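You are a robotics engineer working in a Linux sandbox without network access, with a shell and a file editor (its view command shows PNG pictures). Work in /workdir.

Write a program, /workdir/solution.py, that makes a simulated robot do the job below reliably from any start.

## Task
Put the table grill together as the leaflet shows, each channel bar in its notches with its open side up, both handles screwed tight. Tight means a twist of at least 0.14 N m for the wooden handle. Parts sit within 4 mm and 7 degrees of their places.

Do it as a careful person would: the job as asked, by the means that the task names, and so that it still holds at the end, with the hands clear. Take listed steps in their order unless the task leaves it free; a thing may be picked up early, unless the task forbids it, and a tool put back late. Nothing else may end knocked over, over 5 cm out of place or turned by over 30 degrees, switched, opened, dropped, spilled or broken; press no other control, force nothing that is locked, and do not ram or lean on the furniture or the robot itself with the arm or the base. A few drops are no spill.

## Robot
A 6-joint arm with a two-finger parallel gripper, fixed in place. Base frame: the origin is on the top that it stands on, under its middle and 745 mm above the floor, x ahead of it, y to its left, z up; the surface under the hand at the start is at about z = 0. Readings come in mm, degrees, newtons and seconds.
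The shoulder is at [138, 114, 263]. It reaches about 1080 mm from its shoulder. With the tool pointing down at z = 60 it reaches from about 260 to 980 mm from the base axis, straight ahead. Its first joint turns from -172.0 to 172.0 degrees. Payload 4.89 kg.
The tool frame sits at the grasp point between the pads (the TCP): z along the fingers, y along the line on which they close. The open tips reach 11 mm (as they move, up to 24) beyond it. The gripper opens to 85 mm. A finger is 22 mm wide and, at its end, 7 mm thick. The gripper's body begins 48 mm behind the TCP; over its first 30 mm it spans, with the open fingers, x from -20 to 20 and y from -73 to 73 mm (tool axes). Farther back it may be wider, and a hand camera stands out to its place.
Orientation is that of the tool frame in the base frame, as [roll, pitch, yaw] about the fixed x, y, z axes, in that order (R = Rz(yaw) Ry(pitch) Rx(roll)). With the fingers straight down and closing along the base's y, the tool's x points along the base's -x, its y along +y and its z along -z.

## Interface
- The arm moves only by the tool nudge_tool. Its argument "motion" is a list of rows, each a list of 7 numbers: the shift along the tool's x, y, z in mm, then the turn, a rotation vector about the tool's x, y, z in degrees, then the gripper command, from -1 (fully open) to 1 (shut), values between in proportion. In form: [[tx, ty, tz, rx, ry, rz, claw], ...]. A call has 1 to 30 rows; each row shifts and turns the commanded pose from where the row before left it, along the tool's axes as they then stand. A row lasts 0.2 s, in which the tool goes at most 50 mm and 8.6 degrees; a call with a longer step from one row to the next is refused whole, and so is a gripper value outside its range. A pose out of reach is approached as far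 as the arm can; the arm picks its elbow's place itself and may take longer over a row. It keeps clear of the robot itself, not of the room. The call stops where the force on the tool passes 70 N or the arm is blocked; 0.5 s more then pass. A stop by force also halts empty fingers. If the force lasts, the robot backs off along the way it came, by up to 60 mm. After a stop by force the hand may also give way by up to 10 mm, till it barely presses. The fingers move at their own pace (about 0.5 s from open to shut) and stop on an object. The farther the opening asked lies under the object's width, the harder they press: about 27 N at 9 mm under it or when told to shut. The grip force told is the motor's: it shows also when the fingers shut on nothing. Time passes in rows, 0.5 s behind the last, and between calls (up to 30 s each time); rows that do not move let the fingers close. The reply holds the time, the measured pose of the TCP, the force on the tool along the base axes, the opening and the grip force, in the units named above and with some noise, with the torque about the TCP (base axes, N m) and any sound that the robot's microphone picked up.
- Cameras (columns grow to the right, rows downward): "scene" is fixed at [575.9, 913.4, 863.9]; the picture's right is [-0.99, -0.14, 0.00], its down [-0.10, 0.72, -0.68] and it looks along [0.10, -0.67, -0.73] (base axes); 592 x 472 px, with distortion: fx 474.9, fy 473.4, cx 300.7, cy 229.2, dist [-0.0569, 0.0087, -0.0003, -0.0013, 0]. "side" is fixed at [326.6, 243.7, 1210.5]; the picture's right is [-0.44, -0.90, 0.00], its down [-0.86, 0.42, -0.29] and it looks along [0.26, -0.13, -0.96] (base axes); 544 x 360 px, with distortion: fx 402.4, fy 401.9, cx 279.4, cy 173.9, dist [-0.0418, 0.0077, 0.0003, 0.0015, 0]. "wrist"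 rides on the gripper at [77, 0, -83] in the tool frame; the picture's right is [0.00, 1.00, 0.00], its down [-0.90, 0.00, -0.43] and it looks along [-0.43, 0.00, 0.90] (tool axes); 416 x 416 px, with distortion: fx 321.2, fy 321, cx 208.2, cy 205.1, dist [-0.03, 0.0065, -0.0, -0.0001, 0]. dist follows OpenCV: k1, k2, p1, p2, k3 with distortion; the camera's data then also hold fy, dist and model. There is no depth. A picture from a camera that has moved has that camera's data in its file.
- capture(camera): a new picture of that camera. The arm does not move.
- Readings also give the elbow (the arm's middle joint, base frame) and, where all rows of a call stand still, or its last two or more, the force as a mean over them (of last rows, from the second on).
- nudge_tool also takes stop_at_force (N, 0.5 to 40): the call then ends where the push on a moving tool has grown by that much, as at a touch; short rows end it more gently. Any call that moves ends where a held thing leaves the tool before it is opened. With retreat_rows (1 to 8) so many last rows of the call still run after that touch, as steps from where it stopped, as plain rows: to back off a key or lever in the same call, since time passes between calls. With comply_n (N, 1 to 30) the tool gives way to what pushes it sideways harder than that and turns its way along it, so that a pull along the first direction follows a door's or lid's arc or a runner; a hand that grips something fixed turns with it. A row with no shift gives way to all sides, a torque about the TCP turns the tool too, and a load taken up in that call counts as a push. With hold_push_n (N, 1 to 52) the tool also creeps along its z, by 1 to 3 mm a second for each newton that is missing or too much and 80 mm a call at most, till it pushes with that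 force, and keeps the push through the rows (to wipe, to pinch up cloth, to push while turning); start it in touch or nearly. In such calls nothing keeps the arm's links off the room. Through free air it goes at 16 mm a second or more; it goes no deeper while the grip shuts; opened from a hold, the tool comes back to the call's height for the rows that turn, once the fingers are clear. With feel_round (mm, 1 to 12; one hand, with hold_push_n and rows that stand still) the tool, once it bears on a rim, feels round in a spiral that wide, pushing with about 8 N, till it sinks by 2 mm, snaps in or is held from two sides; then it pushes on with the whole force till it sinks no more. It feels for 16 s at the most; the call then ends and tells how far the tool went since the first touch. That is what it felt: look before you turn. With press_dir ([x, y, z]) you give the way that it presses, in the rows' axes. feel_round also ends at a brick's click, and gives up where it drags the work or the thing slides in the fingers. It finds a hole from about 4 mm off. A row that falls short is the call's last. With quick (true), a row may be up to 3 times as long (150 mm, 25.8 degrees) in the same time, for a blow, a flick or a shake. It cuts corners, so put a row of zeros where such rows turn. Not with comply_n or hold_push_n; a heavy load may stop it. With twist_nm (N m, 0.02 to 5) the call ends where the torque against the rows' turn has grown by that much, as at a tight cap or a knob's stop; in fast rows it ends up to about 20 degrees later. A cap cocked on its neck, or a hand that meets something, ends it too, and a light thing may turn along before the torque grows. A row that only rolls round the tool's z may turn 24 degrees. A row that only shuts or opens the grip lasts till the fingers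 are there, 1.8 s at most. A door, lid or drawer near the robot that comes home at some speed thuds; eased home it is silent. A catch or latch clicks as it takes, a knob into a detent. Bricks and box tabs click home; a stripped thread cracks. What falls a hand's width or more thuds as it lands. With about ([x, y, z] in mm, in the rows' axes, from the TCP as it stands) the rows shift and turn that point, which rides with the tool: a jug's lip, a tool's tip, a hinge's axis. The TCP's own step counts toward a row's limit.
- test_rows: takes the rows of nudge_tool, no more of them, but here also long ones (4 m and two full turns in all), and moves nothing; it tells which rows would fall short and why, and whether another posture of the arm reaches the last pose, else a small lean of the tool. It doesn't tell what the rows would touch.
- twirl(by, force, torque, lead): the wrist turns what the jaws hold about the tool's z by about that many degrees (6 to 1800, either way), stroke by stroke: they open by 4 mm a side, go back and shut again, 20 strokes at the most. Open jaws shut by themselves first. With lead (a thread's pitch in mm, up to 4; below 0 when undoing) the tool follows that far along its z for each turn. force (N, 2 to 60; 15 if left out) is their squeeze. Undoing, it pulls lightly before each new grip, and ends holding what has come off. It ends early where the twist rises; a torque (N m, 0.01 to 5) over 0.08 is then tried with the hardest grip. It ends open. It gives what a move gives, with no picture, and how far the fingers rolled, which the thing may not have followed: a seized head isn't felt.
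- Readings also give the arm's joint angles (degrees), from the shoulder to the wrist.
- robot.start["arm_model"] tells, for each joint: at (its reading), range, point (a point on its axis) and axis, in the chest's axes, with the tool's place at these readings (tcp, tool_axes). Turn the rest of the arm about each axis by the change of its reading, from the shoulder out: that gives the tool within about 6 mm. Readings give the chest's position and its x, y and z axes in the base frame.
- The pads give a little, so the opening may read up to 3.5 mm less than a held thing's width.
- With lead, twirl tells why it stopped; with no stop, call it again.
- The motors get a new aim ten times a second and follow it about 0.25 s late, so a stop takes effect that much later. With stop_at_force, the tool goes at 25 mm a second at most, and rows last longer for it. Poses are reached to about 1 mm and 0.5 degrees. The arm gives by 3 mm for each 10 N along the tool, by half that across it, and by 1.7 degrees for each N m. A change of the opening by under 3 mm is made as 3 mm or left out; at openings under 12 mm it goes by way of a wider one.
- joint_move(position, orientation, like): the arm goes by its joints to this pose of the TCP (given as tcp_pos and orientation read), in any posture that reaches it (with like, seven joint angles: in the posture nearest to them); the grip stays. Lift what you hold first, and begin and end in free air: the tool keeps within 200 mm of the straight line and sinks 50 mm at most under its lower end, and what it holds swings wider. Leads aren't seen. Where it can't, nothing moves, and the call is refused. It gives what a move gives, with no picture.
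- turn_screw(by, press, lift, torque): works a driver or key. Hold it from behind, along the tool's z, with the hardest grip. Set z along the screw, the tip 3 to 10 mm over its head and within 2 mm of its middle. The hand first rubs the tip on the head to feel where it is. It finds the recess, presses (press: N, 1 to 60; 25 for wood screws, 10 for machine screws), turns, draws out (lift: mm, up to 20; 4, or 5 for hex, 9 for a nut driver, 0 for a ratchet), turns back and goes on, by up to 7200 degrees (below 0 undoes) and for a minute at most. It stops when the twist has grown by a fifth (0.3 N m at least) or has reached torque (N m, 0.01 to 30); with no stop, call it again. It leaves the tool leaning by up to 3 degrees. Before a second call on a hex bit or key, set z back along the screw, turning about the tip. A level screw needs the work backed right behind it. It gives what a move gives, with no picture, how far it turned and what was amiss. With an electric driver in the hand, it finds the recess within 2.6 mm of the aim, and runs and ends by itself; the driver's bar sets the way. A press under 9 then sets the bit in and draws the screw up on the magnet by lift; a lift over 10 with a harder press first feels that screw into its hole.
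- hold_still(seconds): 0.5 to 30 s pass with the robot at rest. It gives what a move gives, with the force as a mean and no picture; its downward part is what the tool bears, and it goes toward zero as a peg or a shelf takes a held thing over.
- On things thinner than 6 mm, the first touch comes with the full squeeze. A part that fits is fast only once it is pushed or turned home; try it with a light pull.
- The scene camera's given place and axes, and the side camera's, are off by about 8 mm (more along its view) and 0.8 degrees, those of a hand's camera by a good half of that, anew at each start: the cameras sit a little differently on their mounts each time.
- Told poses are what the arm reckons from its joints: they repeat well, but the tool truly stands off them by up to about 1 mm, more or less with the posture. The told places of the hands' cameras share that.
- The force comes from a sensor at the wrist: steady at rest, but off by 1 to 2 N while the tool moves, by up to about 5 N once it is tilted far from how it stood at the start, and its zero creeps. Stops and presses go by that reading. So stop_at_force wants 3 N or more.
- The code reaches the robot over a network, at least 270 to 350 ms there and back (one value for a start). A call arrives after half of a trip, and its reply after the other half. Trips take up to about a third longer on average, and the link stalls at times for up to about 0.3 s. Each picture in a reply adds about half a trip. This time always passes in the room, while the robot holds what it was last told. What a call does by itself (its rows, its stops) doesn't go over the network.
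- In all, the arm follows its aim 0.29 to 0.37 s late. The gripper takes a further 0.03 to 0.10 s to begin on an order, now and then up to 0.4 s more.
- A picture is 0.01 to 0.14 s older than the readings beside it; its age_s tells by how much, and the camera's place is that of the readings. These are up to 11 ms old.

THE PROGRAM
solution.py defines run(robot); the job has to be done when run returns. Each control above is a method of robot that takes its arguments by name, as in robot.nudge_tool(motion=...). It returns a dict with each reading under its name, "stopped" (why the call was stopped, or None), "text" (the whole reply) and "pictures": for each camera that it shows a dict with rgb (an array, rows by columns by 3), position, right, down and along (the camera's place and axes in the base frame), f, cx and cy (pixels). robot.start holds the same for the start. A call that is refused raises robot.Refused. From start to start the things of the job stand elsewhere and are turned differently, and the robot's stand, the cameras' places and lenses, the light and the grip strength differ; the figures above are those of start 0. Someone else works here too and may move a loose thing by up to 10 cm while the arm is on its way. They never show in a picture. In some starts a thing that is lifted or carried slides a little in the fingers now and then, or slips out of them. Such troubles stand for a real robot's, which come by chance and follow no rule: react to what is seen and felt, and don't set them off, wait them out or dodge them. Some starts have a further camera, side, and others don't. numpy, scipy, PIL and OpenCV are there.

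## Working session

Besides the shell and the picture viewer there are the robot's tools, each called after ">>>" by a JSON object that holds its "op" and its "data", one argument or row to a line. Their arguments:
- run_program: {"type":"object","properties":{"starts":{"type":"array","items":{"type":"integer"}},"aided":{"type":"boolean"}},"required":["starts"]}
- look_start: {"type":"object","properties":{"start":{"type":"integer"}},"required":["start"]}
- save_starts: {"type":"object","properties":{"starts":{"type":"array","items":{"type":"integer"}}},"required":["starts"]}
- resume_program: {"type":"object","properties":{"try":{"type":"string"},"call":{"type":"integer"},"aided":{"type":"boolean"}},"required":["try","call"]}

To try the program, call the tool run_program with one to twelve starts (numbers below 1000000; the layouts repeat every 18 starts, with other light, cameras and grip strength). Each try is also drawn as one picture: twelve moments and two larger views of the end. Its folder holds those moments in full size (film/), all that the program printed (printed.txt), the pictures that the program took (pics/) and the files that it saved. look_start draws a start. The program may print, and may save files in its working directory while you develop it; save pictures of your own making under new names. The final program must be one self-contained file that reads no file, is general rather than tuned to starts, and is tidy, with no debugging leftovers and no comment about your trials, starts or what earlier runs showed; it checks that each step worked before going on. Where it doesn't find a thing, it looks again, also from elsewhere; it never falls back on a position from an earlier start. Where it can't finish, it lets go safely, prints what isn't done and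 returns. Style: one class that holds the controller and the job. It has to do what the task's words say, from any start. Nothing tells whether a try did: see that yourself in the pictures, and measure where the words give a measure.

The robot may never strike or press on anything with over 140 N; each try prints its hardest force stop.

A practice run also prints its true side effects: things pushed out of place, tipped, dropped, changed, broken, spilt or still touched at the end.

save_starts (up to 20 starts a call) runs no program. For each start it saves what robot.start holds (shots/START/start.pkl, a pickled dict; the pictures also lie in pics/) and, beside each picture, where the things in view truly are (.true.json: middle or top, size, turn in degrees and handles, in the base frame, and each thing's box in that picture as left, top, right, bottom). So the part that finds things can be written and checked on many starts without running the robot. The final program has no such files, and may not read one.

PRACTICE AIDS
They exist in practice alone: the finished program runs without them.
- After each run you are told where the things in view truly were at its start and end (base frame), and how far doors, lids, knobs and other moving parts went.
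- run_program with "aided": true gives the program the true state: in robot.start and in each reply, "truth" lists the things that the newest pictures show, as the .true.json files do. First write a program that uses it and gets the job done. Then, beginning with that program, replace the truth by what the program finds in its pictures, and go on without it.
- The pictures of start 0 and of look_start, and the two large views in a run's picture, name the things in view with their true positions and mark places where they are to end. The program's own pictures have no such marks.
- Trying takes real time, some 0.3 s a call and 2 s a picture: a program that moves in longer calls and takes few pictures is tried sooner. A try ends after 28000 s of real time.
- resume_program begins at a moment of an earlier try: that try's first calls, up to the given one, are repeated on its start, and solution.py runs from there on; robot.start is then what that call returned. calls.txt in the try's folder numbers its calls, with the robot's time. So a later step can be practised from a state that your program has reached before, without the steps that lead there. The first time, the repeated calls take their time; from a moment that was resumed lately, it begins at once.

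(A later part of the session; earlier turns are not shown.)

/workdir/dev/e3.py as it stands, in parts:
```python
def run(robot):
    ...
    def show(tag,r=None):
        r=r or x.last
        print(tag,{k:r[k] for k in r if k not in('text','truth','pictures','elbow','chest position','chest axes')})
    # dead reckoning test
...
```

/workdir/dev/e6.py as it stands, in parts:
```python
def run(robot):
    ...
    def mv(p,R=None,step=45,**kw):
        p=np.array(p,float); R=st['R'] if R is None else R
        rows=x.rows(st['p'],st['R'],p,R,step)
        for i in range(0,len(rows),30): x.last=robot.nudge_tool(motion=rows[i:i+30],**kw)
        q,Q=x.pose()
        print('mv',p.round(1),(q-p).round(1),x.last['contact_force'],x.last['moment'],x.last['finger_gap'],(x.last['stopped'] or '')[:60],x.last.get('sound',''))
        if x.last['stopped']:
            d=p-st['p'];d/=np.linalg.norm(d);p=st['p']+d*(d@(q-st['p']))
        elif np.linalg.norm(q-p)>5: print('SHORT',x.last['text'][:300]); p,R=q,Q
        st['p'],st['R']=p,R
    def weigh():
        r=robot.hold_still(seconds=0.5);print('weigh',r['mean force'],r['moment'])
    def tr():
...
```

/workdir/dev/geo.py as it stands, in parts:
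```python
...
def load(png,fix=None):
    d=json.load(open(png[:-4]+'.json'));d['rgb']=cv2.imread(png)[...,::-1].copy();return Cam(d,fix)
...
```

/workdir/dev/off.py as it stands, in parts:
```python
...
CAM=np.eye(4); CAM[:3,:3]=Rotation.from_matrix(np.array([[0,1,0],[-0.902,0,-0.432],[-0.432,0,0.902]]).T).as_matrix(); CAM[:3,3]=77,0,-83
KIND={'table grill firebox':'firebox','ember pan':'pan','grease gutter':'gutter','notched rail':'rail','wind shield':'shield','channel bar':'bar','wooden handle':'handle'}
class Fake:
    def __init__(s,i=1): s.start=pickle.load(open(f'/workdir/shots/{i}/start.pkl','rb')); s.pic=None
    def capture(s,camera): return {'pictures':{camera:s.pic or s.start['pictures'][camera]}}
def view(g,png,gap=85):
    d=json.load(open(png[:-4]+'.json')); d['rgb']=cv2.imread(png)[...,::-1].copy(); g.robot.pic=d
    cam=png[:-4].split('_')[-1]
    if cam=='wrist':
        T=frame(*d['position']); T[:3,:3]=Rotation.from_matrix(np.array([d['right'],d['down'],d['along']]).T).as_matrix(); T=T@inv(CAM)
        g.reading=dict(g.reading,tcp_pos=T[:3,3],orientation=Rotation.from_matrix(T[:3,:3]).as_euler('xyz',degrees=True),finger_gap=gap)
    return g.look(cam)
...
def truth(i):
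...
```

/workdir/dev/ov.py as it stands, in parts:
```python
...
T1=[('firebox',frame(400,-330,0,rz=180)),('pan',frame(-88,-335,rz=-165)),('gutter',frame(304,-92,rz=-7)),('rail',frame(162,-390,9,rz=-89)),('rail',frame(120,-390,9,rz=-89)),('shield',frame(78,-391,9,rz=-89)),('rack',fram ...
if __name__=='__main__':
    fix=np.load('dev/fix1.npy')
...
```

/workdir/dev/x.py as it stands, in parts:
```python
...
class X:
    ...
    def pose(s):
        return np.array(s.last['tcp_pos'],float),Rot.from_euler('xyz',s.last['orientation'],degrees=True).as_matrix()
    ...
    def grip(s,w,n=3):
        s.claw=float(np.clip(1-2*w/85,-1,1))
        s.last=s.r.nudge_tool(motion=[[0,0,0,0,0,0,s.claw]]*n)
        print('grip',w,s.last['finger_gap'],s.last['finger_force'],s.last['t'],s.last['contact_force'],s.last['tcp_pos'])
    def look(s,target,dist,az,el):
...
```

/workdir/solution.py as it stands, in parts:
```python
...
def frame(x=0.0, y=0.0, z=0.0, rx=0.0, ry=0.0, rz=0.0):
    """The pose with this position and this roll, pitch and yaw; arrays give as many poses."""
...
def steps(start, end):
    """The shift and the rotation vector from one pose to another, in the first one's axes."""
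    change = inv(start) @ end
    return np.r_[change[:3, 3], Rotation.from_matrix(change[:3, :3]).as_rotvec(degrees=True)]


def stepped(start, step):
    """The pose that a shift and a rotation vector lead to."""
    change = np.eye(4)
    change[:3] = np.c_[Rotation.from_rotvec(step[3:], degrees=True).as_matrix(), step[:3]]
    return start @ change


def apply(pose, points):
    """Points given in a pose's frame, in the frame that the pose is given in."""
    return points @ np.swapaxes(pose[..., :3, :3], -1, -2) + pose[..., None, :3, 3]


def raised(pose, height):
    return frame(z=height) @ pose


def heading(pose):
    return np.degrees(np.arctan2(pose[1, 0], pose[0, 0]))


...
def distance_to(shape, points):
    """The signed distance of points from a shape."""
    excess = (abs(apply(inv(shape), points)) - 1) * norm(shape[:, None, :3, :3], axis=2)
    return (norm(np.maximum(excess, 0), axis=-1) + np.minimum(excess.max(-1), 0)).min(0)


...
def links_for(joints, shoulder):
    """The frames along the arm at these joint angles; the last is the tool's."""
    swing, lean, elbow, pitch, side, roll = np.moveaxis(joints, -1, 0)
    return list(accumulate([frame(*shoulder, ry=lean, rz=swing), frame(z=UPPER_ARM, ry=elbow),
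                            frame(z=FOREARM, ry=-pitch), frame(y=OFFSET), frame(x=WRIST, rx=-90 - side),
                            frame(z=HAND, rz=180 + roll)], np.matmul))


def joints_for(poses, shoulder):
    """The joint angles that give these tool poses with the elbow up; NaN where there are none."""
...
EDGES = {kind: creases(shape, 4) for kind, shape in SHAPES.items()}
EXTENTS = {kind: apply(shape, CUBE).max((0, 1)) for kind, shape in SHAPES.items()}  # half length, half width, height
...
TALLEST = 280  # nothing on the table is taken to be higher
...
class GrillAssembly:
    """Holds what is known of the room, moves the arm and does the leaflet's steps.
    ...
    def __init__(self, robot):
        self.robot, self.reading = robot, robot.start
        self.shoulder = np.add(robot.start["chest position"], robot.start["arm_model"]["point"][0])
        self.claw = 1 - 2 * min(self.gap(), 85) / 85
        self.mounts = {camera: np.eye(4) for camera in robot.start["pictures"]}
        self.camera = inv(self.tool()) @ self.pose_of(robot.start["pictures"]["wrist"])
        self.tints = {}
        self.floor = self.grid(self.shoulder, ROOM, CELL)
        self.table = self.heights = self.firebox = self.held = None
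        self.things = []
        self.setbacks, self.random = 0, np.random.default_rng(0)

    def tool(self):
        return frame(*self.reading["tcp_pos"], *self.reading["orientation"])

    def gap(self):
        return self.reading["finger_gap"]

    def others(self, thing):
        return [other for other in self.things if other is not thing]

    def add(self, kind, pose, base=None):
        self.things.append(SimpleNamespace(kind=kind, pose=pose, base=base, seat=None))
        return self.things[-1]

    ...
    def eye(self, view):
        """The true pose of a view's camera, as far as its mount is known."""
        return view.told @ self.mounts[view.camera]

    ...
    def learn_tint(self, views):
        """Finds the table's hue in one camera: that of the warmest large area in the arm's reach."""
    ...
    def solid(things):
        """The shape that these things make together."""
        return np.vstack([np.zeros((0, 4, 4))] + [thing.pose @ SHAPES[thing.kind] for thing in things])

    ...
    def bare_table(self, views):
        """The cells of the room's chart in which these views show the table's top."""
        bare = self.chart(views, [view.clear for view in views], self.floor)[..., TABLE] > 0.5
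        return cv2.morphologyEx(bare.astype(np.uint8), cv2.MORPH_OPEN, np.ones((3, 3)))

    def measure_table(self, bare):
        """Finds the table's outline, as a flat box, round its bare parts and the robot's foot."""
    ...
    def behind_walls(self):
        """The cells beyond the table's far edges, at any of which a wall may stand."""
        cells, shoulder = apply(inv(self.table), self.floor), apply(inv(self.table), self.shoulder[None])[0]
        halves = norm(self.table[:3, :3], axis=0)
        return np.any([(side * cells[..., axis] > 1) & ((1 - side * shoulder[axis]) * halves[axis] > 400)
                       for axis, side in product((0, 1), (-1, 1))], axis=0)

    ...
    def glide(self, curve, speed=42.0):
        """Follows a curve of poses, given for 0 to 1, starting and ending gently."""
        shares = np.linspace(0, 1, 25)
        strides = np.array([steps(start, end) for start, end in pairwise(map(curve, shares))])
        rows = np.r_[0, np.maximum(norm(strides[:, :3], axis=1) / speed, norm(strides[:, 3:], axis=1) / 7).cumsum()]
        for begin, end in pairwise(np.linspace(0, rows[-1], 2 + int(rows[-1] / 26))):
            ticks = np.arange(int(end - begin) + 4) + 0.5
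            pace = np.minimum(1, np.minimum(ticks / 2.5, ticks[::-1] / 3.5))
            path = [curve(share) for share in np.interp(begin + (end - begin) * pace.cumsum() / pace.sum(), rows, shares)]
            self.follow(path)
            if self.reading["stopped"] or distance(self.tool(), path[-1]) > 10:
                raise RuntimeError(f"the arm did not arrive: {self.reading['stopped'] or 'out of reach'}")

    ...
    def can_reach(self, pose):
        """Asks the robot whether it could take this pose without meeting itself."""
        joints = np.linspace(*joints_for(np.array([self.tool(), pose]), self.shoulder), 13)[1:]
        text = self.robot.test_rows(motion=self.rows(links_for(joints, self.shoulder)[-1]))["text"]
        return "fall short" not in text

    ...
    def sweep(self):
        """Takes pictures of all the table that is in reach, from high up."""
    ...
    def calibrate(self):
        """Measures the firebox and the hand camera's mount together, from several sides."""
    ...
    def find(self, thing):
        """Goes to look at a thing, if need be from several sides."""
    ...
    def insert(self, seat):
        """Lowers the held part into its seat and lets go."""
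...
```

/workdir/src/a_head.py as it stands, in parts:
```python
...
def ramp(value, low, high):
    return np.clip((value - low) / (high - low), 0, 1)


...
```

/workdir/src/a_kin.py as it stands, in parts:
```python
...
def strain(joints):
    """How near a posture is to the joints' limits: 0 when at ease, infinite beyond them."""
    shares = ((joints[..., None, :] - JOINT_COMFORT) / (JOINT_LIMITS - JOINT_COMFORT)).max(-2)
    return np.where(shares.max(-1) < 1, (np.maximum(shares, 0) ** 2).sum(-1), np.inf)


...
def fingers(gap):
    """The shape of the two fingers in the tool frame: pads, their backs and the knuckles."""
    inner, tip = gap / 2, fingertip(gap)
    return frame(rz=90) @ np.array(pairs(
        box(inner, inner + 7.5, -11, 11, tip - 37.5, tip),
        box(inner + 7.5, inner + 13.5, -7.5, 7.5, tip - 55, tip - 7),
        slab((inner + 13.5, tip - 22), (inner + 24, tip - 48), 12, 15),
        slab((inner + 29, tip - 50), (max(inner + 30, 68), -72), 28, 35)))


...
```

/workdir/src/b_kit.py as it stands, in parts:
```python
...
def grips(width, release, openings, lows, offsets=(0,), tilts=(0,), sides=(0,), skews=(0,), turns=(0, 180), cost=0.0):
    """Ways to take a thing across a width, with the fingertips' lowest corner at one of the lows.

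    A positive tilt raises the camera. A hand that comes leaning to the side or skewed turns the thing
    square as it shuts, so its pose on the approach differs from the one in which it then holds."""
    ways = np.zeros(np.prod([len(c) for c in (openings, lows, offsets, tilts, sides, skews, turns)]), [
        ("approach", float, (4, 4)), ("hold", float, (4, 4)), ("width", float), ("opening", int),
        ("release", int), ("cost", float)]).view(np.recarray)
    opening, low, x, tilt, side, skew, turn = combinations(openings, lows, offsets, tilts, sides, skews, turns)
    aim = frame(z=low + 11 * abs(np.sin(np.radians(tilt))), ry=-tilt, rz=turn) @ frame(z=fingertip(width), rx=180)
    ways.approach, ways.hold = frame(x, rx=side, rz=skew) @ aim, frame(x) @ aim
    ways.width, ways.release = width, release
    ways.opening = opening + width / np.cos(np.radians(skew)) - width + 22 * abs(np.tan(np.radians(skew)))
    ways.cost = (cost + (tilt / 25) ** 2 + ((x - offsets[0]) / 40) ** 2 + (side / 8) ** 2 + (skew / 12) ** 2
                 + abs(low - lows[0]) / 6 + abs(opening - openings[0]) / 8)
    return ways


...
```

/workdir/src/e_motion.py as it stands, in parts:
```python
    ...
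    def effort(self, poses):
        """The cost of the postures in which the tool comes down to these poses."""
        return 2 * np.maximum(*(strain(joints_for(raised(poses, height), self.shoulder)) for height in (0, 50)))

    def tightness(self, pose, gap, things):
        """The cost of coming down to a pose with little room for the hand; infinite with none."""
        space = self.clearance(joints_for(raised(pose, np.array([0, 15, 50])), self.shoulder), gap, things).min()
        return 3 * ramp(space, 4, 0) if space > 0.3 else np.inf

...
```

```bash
        return norm(error[:3]) < 3.2 and norm(error[3:]) < 5

    def advance(self, kind, seat):
        """Moves one part of this kind on towards its seat, and tells whether it now sits there."""
        loose = [thing for thing in self.things if thing.seat is None and thing.kind in (HANDLES if kind in HANDLES else [kind])]
        if not loose:
            raise RuntimeError("none is in sight")
        thing = loose[np.argmin([norm(one.pose[:3, 3] - self.shoulder) / 150 - 9 * (one.base is self.firebox) - 6 * (one.kind == "upright")
                                 for one in loose] + self.doubt(len(loose)))]
        self.find(thing)
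        direct = thing.kind == kind and self.plan(thing, variants(kind, self.firebox.pose @ seat), limit=DIRECT[kind])
        if direct:
            way, target = direct
            seat = inv(self.firebox.pose) @ target
            if not self.pick(thing, way):
                return False
            (self.screw_on if kind == "upright" else self.insert)(seat)
            if self.is_seated(thing, seat):
                thing.seat = seat
            return thing.seat is not None
        spots, costs = self.free_spots(thing, kind)
        standing = thing.kind == "handle" and self.plan(thing, spots @ STAND_UP, costs)
        plan = standing or self.plan(thing, *self.free_spots(thing, thing.kind))
        if not plan:
            raise RuntimeError("there is no way to grip it")
        if self.pick(thing, plan[0]):
            self.put_down(plan[1])
            if standing:
                thing.kind, thing.pose = "upright", plan[1] @ inv(STAND_UP)
        return False

    def recover(self):
        """Frees the hand after a setback."""
        if self.held:
            thing = self.held.thing
            self.slide(raised(self.tool(), 40), 15)
            spots, costs = self.free_spots(thing, thing.kind)
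            self.put_down(spots[np.argmin(costs + self.effort(spots @ self.held.grasp))])
        else:
            self.set_gap(min(85, self.gap() + 8))
            self.slide(raised(self.tool(), 50), 15)

    def prepare(self):
        """Gets to know the table, the kit and the hand camera."""
        view = self.look("scene")
        self.learn_tint([view])
        self.measure_table(self.bare_table([view]))
        self.heights = np.where(self.behind_walls(), 5000, TALLEST)
        self.survey()
        self.calibrate()

    def run(self):
        self.prepare()
        for index, (name, kind, seat) in enumerate(STEPS):
            self.setbacks, lost = 0, False
            for _ in range(ATTEMPTS):
                try:
                    if lost:
                        self.recover()
                        self.survey()
                        lost = False
                    if self.advance(kind, seat):
                        break
                except (RuntimeError, self.robot.Refused) as problem:
                    print(f"{name}: {problem}")
                    self.setbacks, lost = self.setbacks + 1, True
            else:
                print("not done:", ", ".join(step[0] for step in STEPS[index:]))
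                return
        print("the grill is put together")


def run(robot):
    GrillAssembly(robot).run()
E
python3 - <<'E'
s=open('/workdir/src/b_class.py').read()
s=s.replace("ATTEMPTS = 8\n",'''ATTEMPTS = 8
SURE, CLEAR_EDGES = 0.4, 0.3  # the least colour score and the least agreement of edges that count as a find
HANDLES = ("handle", "upright")
DIRECT = {"upright": np.inf, "pan": np.inf, "gutter": 9, "rail": np.inf, "shield": np.inf, "bar": 7}
''')
open('/workdir/src/b_class.py','w').write(s)
s=open('/workdir/src/c_vision.py').read()
s=s.replace('''known=(), level=0.0):
        """The likely poses of things of one kind near a place, as (score, pose), the best first."""''','''known=(), pull=0.0):
        """The likely poses of things of one kind near a place, as (score, pose), the best first. The
        pull is what a score counts less for each mm from that place."""''')
s=s.replace("points + [0, 0, z + level]","points + [0, 0, z]")
s=s.replace("""            cell = np.unravel_index(best.argmax(), best.shape)
            pose = frame(*points[cell][:2], level, rz=yaws[cell])""","""            cell = np.unravel_index((best - pull * norm(points[..., :2] - middle[:2], axis=-1)).argmax(), best.shape)
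            pose = frame(*points[cell], rz=yaws[cell])""")
open('/workdir/src/c_vision.py','w').write(s)
E
cat > build.sh <<'E'
#!/bin/bash
# usage: build.sh [dev tail file]
cd /workdir; cat src/a_head.py src/a_kin.py src/b_kit.py src/b_class.py src/c_vision.py src/d_room.py src/e_motion.py src/f_job.py > main.py
cat main.py "$@" > solution.py; python3 -c "import solution"
E
chmod +x build.sh; time ./build.sh; python3 -c "
from main import *
print({k:len(v) for k,v in GRIPS.items()},len(hand_points(32)),[len(l) for l in LIMBS])
print(GRIPS['bar'][0], (STAND_UP@np.array([27,0,14,1])))"
```

```text
{'handle': 260, 'upright': 24, 'pan': 44, 'gutter': 660, 'rail': 1980, 'shield': 66, 'bar': 4312} 740 [234, 104, 104, 104]
([[1.0, 0.0, 0.0, 0.0], [0.0, -1.0, -1.2246467991473532e-16, 0.0], [0.0, 1.2246467991473532e-16, -1.0, 33.24285714285715], [0.0, 0.0, 0.0, 1.0]], [[1.0, 0.0, 0.0, 0.0], [0.0, -1.0, -1.2246467991473532e-16, 0.0], [0.0, 1.2246467991473532e-16, -1.0, 33.24285714285715], [0.0, 0.0, 0.0, 1.0]], 17.0, 32, 22, 0.0) [5.32907052e-15 0.00000000e+00 3.55271368e-15 1.00000000e+00]
real	0m0.689s
user	0m0.704s
sys	0m0.084s
```

```bash
cd /workdir; cat > dev/log.py <<'E'


# ======================= development logger (not part of the final program) =======================
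import pickle as _pk, time as _time, traceback as _tb
np.set_printoptions(suppress=True, linewidth=220, precision=1)
_KIND={'table grill firebox':'firebox','ember pan':'pan','grease gutter':'gutter','notched rail':'rail','wind shield':'shield','channel bar':'bar','wooden handle':'handle'}
class _Robot:
    def __init__(s,r): s.r=r; s.start=r.start; s.Refused=r.Refused; s.n=0; s.pics=0; s.truth=r.start.get('truth'); s.t=r.start.get('t',0); s.f=open('log.txt','w'); s.views=[]
    def say(s,*a): print(f'[{s.n} {s.t:.0f}s p{s.pics-1}]',*a,file=s.f,flush=True)
    def __getattr__(s,name):
        def call(**kw):
            r=getattr(s.r,name)(**kw); s.n+=1; s.t=r.get('t',s.t)
            if name=='capture': s.pics+=1; s.truth=r.get('truth')
            extra={k:v for k,v in r.items() if k not in('stopped','text','t','tcp_pos','orientation','contact_force','moment','finger_gap','finger_force','joint angles','elbow','mean force','chest position','chest axes','pictures','taken','truth')}
            if name=='test_rows':
                if 'fall short' in r['text']: s.say('  test_rows',r['text'][:160])
            elif name!='capture' and (r['stopped'] or extra or 'out of reach' in r['text'] or len(kw)>1 or 'heard' in r['text'] or 'sound' in r['text']):
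                s.say('  ',name,{k:v for k,v in kw.items() if k!='motion'},(r['stopped'] or '')[:90],r['tcp_pos'],'F',r['contact_force'],r['moment'],'gap',r['finger_gap'],extra or '','SHORT' if 'out of reach' in r['text'] else '',[l for l in r['text'].split('\n') if 'heard' in l or 'sound' in l] or '')
            return r
        return call
class Logged(GrillAssembly):
    def err(s,kind,pose):
        tr=s.robot.truth
        if not tr: return ''
        tr=tr['things'] if isinstance(tr,dict) else tr
        c=[t for t in tr if _KIND.get(t['name'])==('handle' if kind=='upright' else kind)]
        if not c: return 'no truth'
        mid=apply(pose,np.array([[0,0,EXTENTS[kind][2]/2]]))[0]
        t=min(c,key=lambda t:norm(mid-t['centre'])); yaw=t['yaw']+(90 if kind=='bar' else 180 if kind=='handle' else 0); m=360 if kind in('handle','firebox') else 180
        return f"ERR {pose[:3,:3].T@(mid-t['centre'])} {(heading(pose)-yaw+m/2)%m-m/2:.1f} tilt {t['tilt']}"
    def look(s,camera='wrist'):
        v=super().look(camera); v.index=s.robot.pics-1
        s.robot.views.append(dict(index=v.index,camera=camera,reading={k:s.reading[k] for k in('tcp_pos','orientation','finger_gap')},truth=s.robot.truth,mounts=dict(s.mounts),tints=dict(s.tints),
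            things=[dict(kind=t.kind,pose=t.pose,seat=t.seat,base=t.base and t.base.kind,held=bool(s.held and s.held.thing is t)) for t in s.things],grasp=s.held and s.held.grasp))
        return v
    def fit(s,kind,pose,views,spread,*a,**k):
        p,q=super().fit(kind,pose,views,spread,*a,**k); s.robot.say('   fit',kind,len(views),f'q={q:.2f} moved',steps(pose,p),s.err(kind,p) if len(views)==1 else ''); return p,q
    def locate(s,kind,views,*a,**k):
        f=super().locate(kind,views,*a,**k); s.robot.say('   locate',kind,[round(x[0],2) for x in f[:11]],s.err(kind,f[0][1]) if f and len(views)==1 else ''); return f
    def plan(s,thing,targets,*a,**k):
        t0=_time.process_time(); p=super().plan(thing,targets,*a,**k)
        if p:
            w=p[0]; z=w.hold[:3,2]
            s.robot.say('  plan',thing.kind,len(targets),f'cost {w.cost:.1f} x {w.hold[0,3]:.0f} z {w.hold[2,3]:.0f} tilt {np.degrees(np.arcsin(w.hold[2,0])):.0f} mis',steps(w.hold,w.approach)[3:],'open',w.opening,'q',joints_for(thing.pose@w.approach,s.shoulder).round(),joints_for(p[1]@w.hold,s.shoulder).round(),f'{_time.process_time()-t0:.1f}s')
        else: s.robot.say('  plan',thing.kind,len(targets),'NONE',f'{_time.process_time()-t0:.1f}s')
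        return p
    def set_gap(s,gap):
        super().set_gap(gap)
        if gap==0: s.robot.say('   shut',s.gap(),s.reading['finger_force'],s.reading['contact_force'])
    def feel_towards(s,goal,pace,force):
        r=super().feel_towards(goal,pace,force); s.robot.say('   felt',r,(s.tool()-goal)[:3,3],steps(goal,s.tool())[3:]); return r
    def dump(s):
        _pk.dump(dict(views=s.robot.views,heights=s.heights,table=s.table,mounts=s.mounts,tints=s.tints,things=[dict(kind=t.kind,pose=t.pose,seat=t.seat,base=t.base and t.base.kind) for t in s.things]),open('state.pkl','wb'))
def _wrap(name):
    base=getattr(Logged,name)
    def f(s,*a,**k):
        s.robot.say(name.upper(),*[x.kind+str(x.pose[:3,3]) if hasattr(x,'kind') else x for x in a if isinstance(x,str) or hasattr(x,'kind')])
        try: r=base(s,*a,**k)
        except Exception as e: s.robot.say('!!',name,repr(e)); raise
        if isinstance(r,(bool,np.bool_)) and name!='pick' or r is False: s.robot.say(' ->',name,r)
        return r
    setattr(Logged,name,f)
for _n in 'survey calibrate find pick put_down insert screw_on is_seated advance recover'.split():
    if hasattr(Logged,_n): _wrap(_n)
def job(g): g.run()
def run(robot):
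    g=Logged(_Robot(robot))
    try: job(g)
    except Exception: g.robot.say(_tb.format_exc()); print(_tb.format_exc()[-700:])
    g.robot.say('END cpu',round(_time.process_time())); g.dump()
E
cat > dev/j_prep.py <<'E'
def job(g):
    g.prepare()
    g.robot.say('mount',steps(np.eye(4),g.mounts['wrist']))
    for t in sorted(g.things,key=lambda t:np.arctan2(t.pose[1,3],t.pose[0,3])):
        if t.kind in('handle','pan','gutter','shield'):
            try: g.find(t)
            except RuntimeError as e: print(e)
E
cat > dev/kin.py <<'E'
"""kinematic stand-in robot with perfect perception, to exercise the planner and the job's logic"""
import sys,os; sys.path.insert(0,'/workdir'); sys.path.insert(0,'/workdir/dev')
from off import Fake,truth,glob,pickle,time
import solution as S
from solution import *
class Kin:
    class Refused(Exception): pass
    def __init__(s,i):
        s.start=Fake(i).start; s.T=frame(*s.start['tcp_pos'],*s.start['orientation']); s.g=85.; s.t=0; s.width=0
    def reply(s,stopped=None):
        return dict(stopped=stopped,text='',t=s.t,tcp_pos=s.T[:3,3].round(1).tolist(),orientation=Rotation.from_matrix(s.T[:3,:3]).as_euler('xyz',degrees=True).tolist(),finger_gap=s.g,finger_force=0,contact_force=[0,0,0],moment=[0,0,0])
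    def nudge_tool(s,motion,**k):
        assert 1<=len(motion)<=30,len(motion)
        for r in motion:
            assert norm(r[:3])<=50 and norm(r[3:6])<=8.6,r
            s.T=stepped(s.T,np.array(r[:6])); s.g=max((1-r[6])*42.5,s.width if r[6]==1 else 0); s.t+=0.2
        s.t+=0.85
        return s.reply()
    def test_rows(s,motion):
        T=s.T; s.t+=.35
        for r in motion: T=stepped(T,np.array(r[:6]))
        q=joints_for(T,np.array([60,0,263.]))
        return dict(text='would fall short' if q[0]<(-106 if q[1]<5 else -108.5) else 'ok',stopped=None)
    def capture(s,camera): s.t+=.6; return dict(pictures={camera:s.start['pictures'][camera]},text='',stopped=None)
    def twirl(s,**k): s.t+=75; return s.reply('twist')
class Blind(S.Logged):
    def fit(s,kind,pose,*a,**k): return pose,0.6
    def sight(s,*a): return True
    def look(s,camera='wrist'):
        s.robot.capture(camera=camera); return SimpleNamespace(told=s.tool()@s.camera,camera=camera)
    def pick(s,thing,way): s.robot.r.width=way.width; return super().pick(thing,way)
    def feel_towards(s,goal,pace,force):
        if pace<2: goal=raised(goal,{1.5:12 if force==4 else 8,1.2:4}[pace])
        return GrillAssembly.feel_towards(s,goal,pace,force) or pace<2
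    def survey(s): pass
    def prepare(s):
        v=GrillAssembly.look(s,'scene'); s.learn_tint([v]); s.measure_table(s.bare_table([v])); s.heights=np.where(s.behind_walls(),5000,TALLEST)
        s.robot.say('views',len(s.sweep()))
        TT=truth(s.i)
        for t in TT: s.add(t.kind,t.pose)
        s.firebox=[t for t in s.things if t.kind=='firebox'][0]; rack=[t for t in s.things if t.kind=='rack'][0]
        for t in s.things:
            if t.kind in('rail','shield'): t.base=rack
            elif s.shake and t.kind not in('firebox','rack') and s.shake.random()<0.25:
                for k in range(30):
                    P=frame(*s.shake.uniform(-70,70,2))@t.pose@frame(rz=s.shake.uniform(-20,20))
                    if distance_to(s.solid(s.others(t)),apply(P,EDGES[t.kind][0][::5])).min()>25 and norm(P[:2,3]-[60,0])<max(1000,norm(t.pose[:2,3]-[60,0])): t.pose=P; break
        f=sorted(glob.glob(f'/workdir/dev/rooms/{s.i}.pkl'))
        if f: s.table,s.heights=pickle.load(open(f[0],'rb'))
        else: s.heights=np.where(s.behind_walls(),5000,0)
        s.calibrate()
if __name__=='__main__':
    os.makedirs('/workdir/v/kin',exist_ok=True); os.chdir('/workdir/v/kin')
    for a in sys.argv[1:]:
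        i=int(a); t0=time.time(); g=Blind(S._Robot(Kin(i%18))); g.i=i%18; g.shake=np.random.default_rng(i) if i>=18 else None
        g.run(); os.replace('log.txt',f'log{i}.txt'); print(i,'sim',round(g.robot.t),'calls',g.robot.n,'cpu',round(time.time()-t0),'stagings',open(f'log{i}.txt').read().count('PUT_DOWN')-2,flush=True)
E
./build.sh dev/log.py && python3 dev/kin.py 1 && grep -E "plan|views|!!" v/kin/log1.txt
```

```text
the grill is put together
1 sim 989 calls 509 cpu 18 stagings 1
[34 41s p11] views 11
[51 64s p16]   plan handle 144 cost 0.6 x -8 z 30 tilt -20 mis [-0.  0. -0.] open 48 q [-51.  30. 144. 183.  72. -62.] [-34.  69.  55.  66.  39.  27.] 0.2s
[74 107s p18]   plan upright 12 cost 0.0 x 0 z 44 tilt 0 mis [0. 0. 0.] open 50 q [ -17.   48.   83.  131.   90. -107.] [-85.   7. 142. 148.  90. -85.] 0.1s
[103 237s p22]   plan handle 144 NONE 1.0s
[105 237s p22]   plan handle 144 cost 1.6 x 8 z 30 tilt 20 mis [ 0. -0. -0.] open 40 q [-67.  38. 107. 134. 107. -57.] [-89.  45.  97. 142.  70.  91.] 0.4s
[125 273s p24]   plan handle 144 cost 0.6 x -8 z 30 tilt -20 mis [-0.  0. -0.] open 48 q [-73.  50.  84. 128. 109. 108.] [-63.  70.  53.  71. 147. -33.] 0.1s
[144 307s p26]   plan upright 12 cost 0.0 x 0 z 44 tilt 0 mis [0. 0. 0.] open 50 q [-81.  44.  91. 136.  90.  99.] [-46.  32. 102. 134.  90. -46.] 0.0s
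[174 436s p30]   plan pan 2 cost 4.3 x -19 z 48 tilt 52 mis [0. 0. 0.] open 26 q [-107.   59.  151.  244.  132. -135.] [-44.  42.  93.  92. 123. -31.] 0.1s
[200 478s p34]   plan gutter 2 cost 0.6 x 8 z 30 tilt -20 mis [-0.  0.  0.] open 48 q [-40.  18. 148. 149. 101. 149.] [-45.  20. 123. 129. 104. 136.] 0.0s
[226 522s p38]   plan rail 2 cost 0.6 x 0 z 38 tilt 0 mis [ 6. -0. -0.] open 16 q [-97.  21. 141. 163.  96.  -8.] [-58.  15. 131. 146.  90. 122.] 0.2s
[252 565s p42]   plan rail 2 cost 0.0 x 0 z 38 tilt 0 mis [ 0. -0. -0.] open 16 q [-95.  21. 140. 161.  90.  -6.] [-64.  21. 120. 141.  90. 116.] 0.0s
[278 608s p46]   plan shield 2 cost 0.2 x 4 z 76 tilt 10 mis [-0. -0. -0.] open 20 q [-105.   15.  133.  139.   93.  -16.] [-70.  18. 119. 140.  81. 110.] 0.1s
[304 650s p50]   plan bar 2 cost 0.0 x 0 z 33 tilt 0 mis [0. 0. 0.] open 32 q [-70.  40. 103. 143.  90. -62.] [ -49.   23.  114.  139.   92. -139.] 0.0s
[331 693s p54]   plan bar 2 cost 0.2 x -4 z 35 tilt -10 mis [0. 0. 0.] open 32 q [-25.  41. 105. 154.  96.  35.] [-48.  20. 123. 152.  98.  41.] 2.1s
[356 735s p58]   plan bar 2 cost 0.2 x -4 z 35 tilt 10 mis [-0. -0. -0.] open 32 q [-53.  53.  72. 118.  84.  36.] [ -51.   17.  127.  155.   98. -142.] 2.4s
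[383 776s p62]   plan bar 2 cost 0.2 x -4 z 35 tilt -10 mis [0. 0. 0.] open 32 q [-57.  50.  86. 145.  93.  18.] [-55.  15. 131. 157.  97.  35.] 1.5s
[411 821s p66]   plan bar 2 cost 0.2 x 4 z 35 tilt -10 mis [-0.  0.  0.] open 32 q [-31.  59.  60. 112.  97. 138.] [-58.  12. 135. 158.  97.  31.] 2.1s
[438 862s p70]   plan bar 2 cost 0.2 x -4 z 35 tilt -10 mis [0. 0. 0.] open 32 q [-48.  65.  52. 121.  81. -69.] [-62.  10. 139. 160.  96.  27.] 1.7s
[464 911s p74]   plan bar 2 cost 0.2 x -4 z 35 tilt -10 mis [0. 0. 0.] open 32 q [-37.  66.  50. 126.  86. -24.] [-67.   7. 142. 162.  95.  22.] 1.0s
[489 955s p78]   plan bar 2 cost 0.2 x 4 z 35 tilt 10 mis [-0. -0. -0.] open 32 q [-53.  75.  32. 113.  82. 128.] [-76.   8. 133. 133.  88.  14.] 0.6s
```

```bash
cd /workdir; python3 - <<'E'
def sub(f,a,b):
    s=open(f).read(); assert a in s,(f,a); open(f,'w').write(s.replace(a,b))
sub('src/a_kin.py',"tip - 55, tip - 7)","tip - 55, tip - 9)")
sub('src/b_kit.py',"(cost + (tilt / 25) ** 2 + ((x","(cost + ((x")
sub('src/e_motion.py','''        return 2 * np.maximum(*(strain(joints_for(raised(poses, height), self.shoulder)) for height in (0, 50)))''',
'''        strains = [strain(joints_for(raised(poses, height), self.shoulder)) for height in (0, 50)]
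        return 2 * np.maximum(*strains) + 7 * (1 + poses[..., 2, 2])''')
sub('src/e_motion.py',"3 * ramp(space, 4, 0) if","3 * ramp(space, 4, 0) ** 2 if")
E
cat > dev/sub.py <<'E'
def sub(f,a,b,n=1):
    f='/workdir/src/'+f; s=open(f).read(); assert s.count(a)>=1,('missing',f,a); assert n==0 or s.count(a)==n,('count',s.count(a),a); open(f,'w').write(s.replace(a,b))
E
./build.sh dev/log.py dev/j_prep.py
```

```text
(no output)
```

>>> {"op": "run_program", "data": {
  "starts": [0,1,5],
  "aided": true
}}

```text
start 0: the program ran to its end; ended at 111 s after 86 calls; force stops 0; side effects: none; picture: runs/014_start0/film.png
truly, at the start (base frame, mm): table grill firebox middle [585.0, 119.0, 51.0], turned -140.0 degrees; ember pan middle [299.0, -302.0, 21.0], turned -53.0 degrees; grease gutter middle [484.0, 251.0, 9.0], turned -135.0 degrees; notched rail middle [415.0, -76.0, 26.0], turned -47.0 degrees; notched rail middle [384.0, -105.0, 26.0], turned -47.0 degrees; wind shield middle [354.0, -134.0, 49.0], turned -47.0 degrees; channel bar middle [741.0, 475.0, 8.0], turned -174.0 degrees; channel bar middle [487.0, 451.0, 8.0], turned -105.0 degrees; channel bar middle [854.0, 391.0, 8.0], turned -53.0 degrees; channel bar middle [923.0, 193.0, 8.0], turned -34.0 degrees; channel bar middle [817.0, 33.0, 8.0], turned 122.0 degrees; channel bar middle [914.0, 336.0, 8.0], turned -61.0 degrees; channel bar middle [1073.0, 282.0, 8.0], turned -144.0 degrees; channel bar middle [1046.0, 120.0, 8.0], turned 129.0 degrees; wooden handle middle [412.0, 349.0, 14.0], turned -63.0 degrees; wooden handle middle [305.0, 161.0, 14.0], turned -160.0 degrees
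truly, at the end (base frame, mm): table grill firebox middle [585.0, 119.0, 51.0], turned -140.0 degrees; ember pan middle [299.0, -302.0, 21.0], turned -53.0 degrees; grease gutter middle [484.0, 251.0, 9.0], turned -135.0 degrees; notched rail middle [415.0, -76.0, 26.0], turned -47.0 degrees; notched rail middle [384.0, -105.0, 26.0], turned -47.0 degrees; wind shield middle [354.0, -134.0, 49.0], turned -47.0 degrees; channel bar middle [741.0, 475.0, 8.0], turned -174.0 degrees; channel bar middle [487.0, 451.0, 8.0], turned -105.0 degrees; channel bar middle [854.0, 391.0, 8.0], turned -53.0 degrees; channel bar middle [923.0, 193.0, 8.0], turned -34.0 degrees; channel bar middle [817.0, 33.0, 8.0], turned 122.0 degrees; channel bar middle [914.0, 336.0, 8.0], turned -61.0 degrees; channel bar middle [1073.0, 282.0, 8.0], turned -144.0 degrees; channel bar middle [1046.0, 120.0, 8.0], turned 129.0 degrees; wooden handle middle [412.0, 349.0, 14.0], turned -63.0 degrees; wooden handle middle [305.0, 161.0, 14.0], turned -160.0 degrees

start 1: the program ran to its end; ended at 93 s after 61 calls; force stops 0; side effects: none; picture: runs/014_start1/film.png
truly, at the start (base frame, mm): table grill firebox middle [400.0, -330.0, 51.0], turned -180.0 degrees; ember pan middle [-88.0, -335.0, 21.0], turned -165.0 degrees; grease gutter middle [304.0, -92.0, 9.0], turned -7.0 degrees; notched rail middle [162.0, -390.0, 26.0], turned -89.0 degrees; notched rail middle [120.0, -390.0, 26.0], turned -89.0 degrees; wind shield middle [78.0, -391.0, 49.0], turned -89.0 degrees; channel bar middle [683.0, -171.0, 8.0], turned -150.0 degrees; channel bar middle [774.0, -310.0, 8.0], turned -79.0 degrees; channel bar middle [857.0, -404.0, 8.0], turned -102.0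 degrees; channel bar middle [746.0, -626.0, 8.0], turned 89.0 degrees; channel bar middle [625.0, -476.0, 8.0], turned 1.0 degrees; channel bar middle [764.0, -507.0, 8.0], turned -68.0 degrees; channel bar middle [393.0, -528.0, 8.0], turned 82.0 degrees; channel bar middle [568.0, -555.0, 8.0], turned -165.0 degrees; wooden handle middle [474.0, -166.0, 14.0], turned -167.0 degrees; wooden handle middle [324.0, -474.0, 14.0], turned 172.0 degrees
truly, at the end (base frame, mm): table grill firebox middle [400.0, -330.0, 51.0], turned -180.0 degrees; ember pan middle [-88.0, -335.0, 21.0], turned -165.0 degrees; grease gutter middle [304.0, -92.0, 9.0], turned -7.0 degrees; notched rail middle [162.0, -390.0, 26.0], turned -89.0 degrees; notched rail middle [120.0, -390.0, 26.0], turned -89.0 degrees; wind shield middle [78.0, -391.0, 49.0], turned -89.0 degrees; channel bar middle [683.0, -171.0, 8.0], turned -150.0 degrees; channel bar middle [774.0, -310.0, 8.0], turned -79.0 degrees; channel bar middle [857.0, -404.0, 8.0], turned -102.0 degrees; channel bar middle [746.0, -626.0, 8.0], turned 89.0 degrees; channel bar middle [625.0, -476.0, 8.0], turned 1.0 degrees; channel bar middle [764.0, -507.0, 8.0], turned -68.0 degrees; channel bar middle [393.0, -528.0, 8.0], turned 82.0 degrees; channel bar middle [568.0, -555.0, 8.0], turned -165.0 degrees; wooden handle middle [474.0, -166.0, 14.0], turned -167.0 degrees; wooden handle middle [324.0, -474.0, 14.0], turned 172.0 degrees

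start 5: the program ran to its end; ended at 100 s after 62 calls; force stops 0; side effects: none; picture: runs/014_start5/film.png
truly, at the start (base frame, mm): table grill firebox middle [350.0, -510.0, 51.0], turned -85.0 degrees; ember pan middle [301.0, -919.0, 21.0], turned 0.0 degrees; grease gutter middle [59.0, -437.0, 9.0], turned -55.0 degrees; notched rail middle [395.0, -746.0, 26.0], turned 0.0 degrees; notched rail middle [395.0, -788.0, 26.0], turned 0.0 degrees; wind shield middle [395.0, -830.0, 49.0], turned 0.0 degrees; channel bar middle [295.0, -181.0, 8.0], turned 6.0 degrees; channel bar middle [421.0, -163.0, 8.0], turned 19.0 degrees; channel bar middle [232.0, -115.0, 8.0], turned -167.0 degrees; channel bar middle [474.0, -280.0, 8.0], turned -92.0 degrees; channel bar middle [338.0, -189.0, 8.0], turned -179.0 degrees; channel bar middle [485.0, -155.0, 8.0], turned 0.0 degrees; channel bar middle [643.0, -113.0, 8.0], turned -99.0 degrees; channel bar middle [660.0, -308.0, 8.0], turned -176.0 degrees; wooden handle middle [156.0, -251.0, 14.0], turned -41.0 degrees; wooden handle middle [99.0, -838.0, 14.0], turned -144.0 degrees
truly, at the end (base frame, mm): table grill firebox middle [350.0, -510.0, 51.0], turned -85.0 degrees; ember pan middle [301.0, -919.0, 21.0], turned 0.0 degrees; grease gutter middle [59.0, -437.0, 9.0], turned -55.0 degrees; notched rail middle [395.0, -746.0, 26.0], turned 0.0 degrees; notched rail middle [395.0, -788.0, 26.0], turned 0.0 degrees; wind shield middle [395.0, -830.0, 49.0], turned 0.0 degrees; channel bar middle [295.0, -181.0, 8.0], turned 6.0 degrees; channel bar middle [421.0, -163.0, 8.0], turned 19.0 degrees; channel bar middle [232.0, -115.0, 8.0], turned -167.0 degrees; channel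 bar middle [474.0, -280.0, 8.0], turned -92.0 degrees; channel bar middle [338.0, -189.0, 8.0], turned -179.0 degrees; channel bar middle [485.0, -155.0, 8.0], turned 0.0 degrees; channel bar middle [643.0, -113.0, 8.0], turned -99.0 degrees; channel bar middle [660.0, -308.0, 8.0], turned -176.0 degrees; wooden handle middle [156.0, -251.0, 14.0], turned -41.0 degrees; wooden handle middle [99.0, -838.0, 14.0], turned -144.0 degrees
```

```bash
cd /workdir; ls runs | tail -4; cat runs/*_start0/log.txt | cut -c1-200
```

```text
013_start9
014_start0
014_start1
014_start5
[1 0s p0] SURVEY
[3 3s p0]    nudge_tool {}  [454.6, -107.7, 342.3] F [0.1, -0.9, -0.2] [0.12, 0.01, -0.01] gap 85.2 {"joints allow a turn about the tool's z of": [210.0, -140.0]}  
[4 6s p0]    nudge_tool {}  [499.9, 17.6, 395.2] F [0.9, -1.0, 0.5] [0.16, 0.1, -0.07] gap 85.2 {"joints allow a turn about the tool's z of": [240.0, -110.0]}  
[7 10s p1]    nudge_tool {}  [684.4, 252.4, 395.5] F [0.0, -1.0, 1.0] [0.16, 0.02, 0.03] gap 85.2 {"joints allow a turn about the tool's z of": [270.0, -70.0]}  
[10 14s p2]    nudge_tool {}  [449.2, 448.0, 396.0] F [0.3, -0.3, 1.4] [0.08, 0.08, 0.02] gap 85.2 {"joints allow a turn about the tool's z of": [280.0, -60.0]}  
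[12 14s p3]   test_rows would fall short: row 11, 12 (row 11: the arm would meet the robot's body; short by 16.0 mm and 2.0 degrees; no clear posture reaches the last pose from here; i
[13 14s p3]   test_rows would fall short: row 11, 12 (row 11: the arm would meet the robot's body; short by 16.0 mm and 2.0 degrees; no clear posture reaches the last pose from here; i
[14 14s p3]   test_rows would fall short: row 11, 12 (row 11: the arm would meet the robot's body; short by 16.0 mm and 2.0 degrees; no clear posture reaches the last pose from here; i
[15 14s p3]   test_rows would fall short: row 11, 12 (row 11: the arm would meet the robot's body; short by 16.0 mm and 2.0 degrees; no clear posture reaches the last pose from here; i
[16 14s p3]   test_rows would fall short: row 11, 12 (row 11: the arm would meet the robot's body; short by 16.0 mm and 2.0 degrees; no clear posture reaches the last pose from here; i
[17 14s p3]   test_rows would fall short: row 11, 12 (row 11: the arm would meet the robot's body; short by 16.0 mm and 2.0 degrees; no clear posture reaches the last pose from here; i
[18 14s p3]   test_rows would fall short: row 11, 12 (row 11: the arm would meet the robot's body; short by 16.0 mm and 2.0 degrees; no clear posture reaches the last pose from here; i
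[19 14s p3]   test_rows would fall short: row 11, 12 (row 11: the arm would meet the robot's body; short by 16.0 mm and 2.0 degrees; no clear posture reaches the last pose from here; i
[20 14s p3]   test_rows would fall short: row 11, 12 (row 11: the arm would meet the robot's body; short by 16.0 mm and 2.0 degrees; no clear posture reaches the last pose from here; i
[21 14s p3]   test_rows would fall short: row 11, 12 (row 11: the arm would meet the robot's body; short by 16.0 mm and 2.0 degrees; no clear posture reaches the last pose from here; i
[22 14s p3]   test_rows would fall short: row 11, 12 (row 11: the arm would meet the robot's body; short by 16.0 mm and 2.0 degrees; no clear posture reaches the last pose from here; i
[23 14s p3]   test_rows would fall short: row 11, 12 (row 11: the arm would meet the robot's body; short by 16.0 mm and 2.0 degrees; no clear posture reaches the last pose from here; i
[24 14s p3]   test_rows would fall short: row 9, 10, 11, 12 (row 9: the arm would meet the robot's body; short by 25.0 mm and 0.0 degrees; no clear posture reaches the last pose from h
[25 14s p3]   test_rows would fall short: row 9, 10, 11, 12 (row 9: the arm would meet the robot's body; short by 25.0 mm and 0.0 degrees; no clear posture reaches the last pose from h
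[26 14s p3]   test_rows would fall short: row 9, 10, 11, 12 (row 9: the arm would meet the robot's body; short by 25.0 mm and 0.0 degrees; no clear posture reaches the last pose from h
[27 14s p3]   test_rows would fall short: row 9, 10, 11, 12 (row 9: the arm would meet the robot's body; short by 25.0 mm and 0.0 degrees; no clear posture reaches the last pose from h
[28 14s p3]   test_rows would fall short: row 9, 10, 11, 12 (row 9: the arm would meet the robot's body; short by 25.0 mm and 0.0 degrees; no clear posture reaches the last pose from h
[29 14s p3]   test_rows would fall short: row 9, 10, 11, 12 (row 9: the arm would meet the robot's body; short by 25.0 mm and 0.0 degrees; no clear posture reaches the last pose from h
[30 14s p3]   test_rows would fall short: row 9, 10, 11, 12 (row 9: the arm would meet the robot's body; short by 25.0 mm and 0.0 degrees; no clear posture reaches the last pose from h
[31 14s p3]   test_rows would fall short: row 9, 10, 11, 12 (row 9: the arm would meet the robot's body; short by 25.0 mm and 0.0 degrees; no clear posture reaches the last pose from h
[32 14s p3]   test_rows would fall short: row 9, 10, 11, 12 (row 9: the arm would meet the robot's body; short by 25.0 mm and 0.0 degrees; no clear posture reaches the last pose from h
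[33 14s p3]   test_rows would fall short: row 9, 10, 11, 12 (row 9: the arm would meet the robot's body; short by 25.0 mm and 0.0 degrees; no clear posture reaches the last pose from h
[34 14s p3]   test_rows would fall short: row 9, 10, 11, 12 (row 9: the arm would meet the robot's body; short by 25.0 mm and 0.0 degrees; no clear posture reaches the last pose from h
[35 14s p3]   test_rows would fall short: row 9, 10, 11, 12 (row 9: the arm would meet the robot's body; short by 25.0 mm and 0.0 degrees; no clear posture reaches the last pose from h
[37 26s p3]    nudge_tool {}  [277.7, 251.7, 395.6] F [0.7, -0.1, 0.7] [0.07, 0.12, -0.02] gap 85.2 {"joints allow a turn about the tool's z of": [220.0, -120.0]}  
[40 31s p4]    nudge_tool {}  [288.1, -232.9, 394.7] F [0.7, 0.1, -0.4] [0.0, 0.12, -0.02] gap 85.2 {"joints allow a turn about the tool's z of": [260.0, -90.0]}  
[43 35s p5]    nudge_tool {}  [489.6, -428.1, 395.2] F [0.2, -0.1, -0.3] [0.01, 0.04, -0.01] gap 85.2 {"joints allow a turn about the tool's z of": [280.0, -60.0]}  
[46 38s p6]    nudge_tool {}  [695.1, -187.9, 395.2] F [0.4, -1.0, 0.5] [0.16, 0.04, -0.02] gap 85.2 {"joints allow a turn about the tool's z of": [280.0, -60.0]}  
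[49 42s p7]    nudge_tool {}  [901.8, 40.3, 396.4] F [0.0, -0.1, 0.8] [0.05, 0.03, 0.0] gap 85.2 {"joints allow a turn about the tool's z of": [290.0, -50.0]}  
[52 46s p8]    nudge_tool {}  [923.5, 203.9, 388.7] F [0.2, -0.7, 0.7] [0.11, 0.05, 0.05] gap 85.2 {"joints allow a turn about the tool's z of": [280.0, -60.0]}  
[55 49s p9]    nudge_tool {}  [822.4, 427.3, 382.1] F [-0.7, -0.2, 0.9] [0.04, -0.05, 0.04] gap 85.2 {"joints allow a turn about the tool's z of": [300.0, -40.0]}  
[58 53s p10]    nudge_tool {}  [672.3, 577.8, 387.5] F [-0.8, -0.5, 0.5] [0.03, -0.08, 0.0] gap 85.2 {"joints allow a turn about the tool's z of": [310.0, -30.0]}  
[59 53s p11]    locate firebox [0.86, 0.35, 0.35, 0.34, 0.33, 0.32, 0.32, 0.32, 0.32, 0.31, 0.31] 
[59 53s p11]    fit firebox 11 q=0.45 moved [-0.8  2.2  0.   0.   0.   1.6] 
[59 53s p11]    locate rack [0.89, 0.42, 0.41, 0.4, 0.35, 0.33, 0.31] 
[59 53s p11]    fit rack 11 q=0.42 moved [ 0.2 -1.3  0.   0.   0.  -0.2] 
[59 53s p11]    fit rail 11 q=0.51 moved [ 5.4  0.5  0.  -0.1 -0.   0.1] 
[59 53s p11]    fit rail 11 q=0.48 moved [ 5.3  0.6  0.  -0.3 -0.   0.2] 
[59 53s p11]    fit shield 11 q=0.55 moved [-0.   1.6  0.  -0.4 -0.   0. ] 
[59 53s p11]    locate pan [0.94, 0.55, 0.54, 0.48, 0.48, 0.47, 0.47, 0.47, 0.46, 0.44, 0.43] 
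[59 53s p11]    fit pan 11 q=0.59 moved [ 0.  -0.9  0.   0.   0.   1.1] 
[59 53s p11]    locate gutter [0.75] 
[59 53s p11]    fit gutter 11 q=0.52 moved [ 1.6 -1.5  0.   0.   0.   1.1] 
[59 53s p11]    locate bar [0.9, 0.89, 0.88, 0.86, 0.86, 0.85, 0.84, 0.81, 0.52, 0.51, 0.41] 
[59 53s p11]    fit bar 11 q=0.52 moved [0.1 0.7 0.  0.  0.  2. ] 
[59 53s p11]    fit bar 11 q=0.55 moved [-2.6 -1.3  0.   0.   0.   1.4] 
[59 53s p11]    fit bar 11 q=0.51 moved [3.7 1.2 0.  0.  0.  2.8] 
[59 53s p11]    fit bar 11 q=0.56 moved [-3.7 -1.5  0.   0.   0.  -0.8] 
[59 53s p11]    fit bar 11 q=0.51 moved [-0.6 -0.2  0.   0.   0.   1.8] 
[59 53s p11]    fit bar 11 q=0.51 moved [ 3.6 -2.   0.   0.   0.  -0.1] 
[59 53s p11]    fit bar 11 q=0.47 moved [ 1.  -2.1  0.   0.   0.  -0.2] 
[59 53s p11]    fit bar 11 q=0.46 moved [ 3.9 -2.3  0.   0.   0.  -2. ] 
[59 53s p11]    locate handle [0.86, 0.79] 
[59 53s p11] CALIBRATE
[61 71s p11]    nudge_tool {}  [568.8, 150.0, 256.3] F [0.8, 0.0, 1.3] [0.05, 0.15, -0.04] gap 85.2 {"joints allow a turn about the tool's z of": [280.0, -60.0]}  
[64 76s p12]    nudge_tool {}  [583.8, 14.1, 248.8] F [-0.1, 1.2, -0.5] [-0.16, 0.02, 0.04] gap 85.2 {"joints allow a turn about the tool's z of": [220.0, -120.0]}  
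[67 81s p13]    nudge_tool {}  [735.3, 112.1, 228.9] F [-0.2, 0.1, -0.5] [-0.01, 0.0, 0.01] gap 85.2 {"joints allow a turn about the tool's z of": [120.0, -220.0]}  
[70 87s p14]    nudge_tool {}  [511.1, 158.8, 238.7] F [-0.2, -0.6, 1.0] [0.09, 0.07, 0.06] gap 85.2 {"joints allow a turn about the tool's z of": [20.0, -320.0]}  
[71 87s p15]    fit firebox 4 q=0.60 moved [-0.9 -8.  -1.3  0.   0.  -0.2] 
[71 87s p15]    fit firebox 4 q=0.60 moved [ 0.   0.  -0.1  0.   0.   0. ] 
[71 87s p15] mount [-2.2  4.5  6.9 -0.1  0.5  0.3]
[71 87s p15] FIND pan[ 296.8 -310.5    0. ]
[73 94s p15]    nudge_tool {}  [258.8, -334.0, 226.7] F [-0.3, -0.1, 0.1] [-0.01, -0.04, 0.01] gap 85.2 {"joints allow a turn about the tool's z of": [110.0, -230.0]}  
[74 94s p16]    locate pan [0.96, 0.3] ERR [-1.   0.4 -0. ] -1.0 tilt 0
[74 94s p16]    fit pan 1 q=0.60 moved [ 0.4  0.3 -0.   0.   0.   1.3] ERR [-0.6  0.7 -0. ] 0.3 tilt 0
[74 94s p16] FIND shield[ 353.1 -143.9    8.5]
[76 97s p16]    nudge_tool {}  [331.1, -182.5, 294.1] F [-1.1, 0.0, 0.4] [-0.03, -0.15, -0.03] gap 85.2 {"joints allow a turn about the tool's z of": [120.0, -220.0]}  
[77 97s p17]    fit rack 1 q=0.57 moved [ 6.  -4.6  0.1  0.   0.  -0.1] no truth
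[77 97s p17]    fit shield 1 q=0.69 moved [ 0.9 -1.8 -0.1  0.4  0.  -0. ] ERR [ 0.3  1.  -0. ] 0.2 tilt 0
[77 97s p17] FIND handle[309.1 153.    0. ]
[79 103s p17]    nudge_tool {}  [346.9, 130.3, 112.1] F [0.4, -0.5, -0.2] [0.08, 0.05, -0.01] gap 85.2 {"joints allow a turn about the tool's z of": [150.0, -190.0]}  
[80 103s p18]    locate handle [0.95] ERR [ 0.2 -1.1  0. ] -0.7 tilt 91
[80 103s p18] FIND gutter[490.3 245.    0. ]
[82 106s p18]    nudge_tool {}  [513.0, 207.2, 234.9] F [0.2, -0.4, -0.1] [0.03, 0.02, 0.0] gap 85.2 {"joints allow a turn about the tool's z of": [110.0, -230.0]}  
[83 106s p19]    locate gutter [0.95] ERR [ 0.3 -1.6  0. ] 0.0 tilt 0
[83 106s p19]    fit gutter 1 q=0.64 moved [-0.1 -0.5 -0.1 -0.  -0.   0.5] ERR [ 0.2 -2.1 -0.1] 0.5 tilt 0
[83 106s p19] FIND handle[420.1 348.    0. ]
[85 110s p19]    nudge_tool {}  [459.3, 325.2, 112.4] F [0.0, 0.3, 0.0] [-0.04, 0.01, 0.02] gap 85.2 {"joints allow a turn about the tool's z of": [130.0, -220.0]}  
[86 110s p20]    locate handle [0.97] ERR [-0.  -0.1  0. ] -1.4 tilt 91
[86 110s p20] END cpu 18
```

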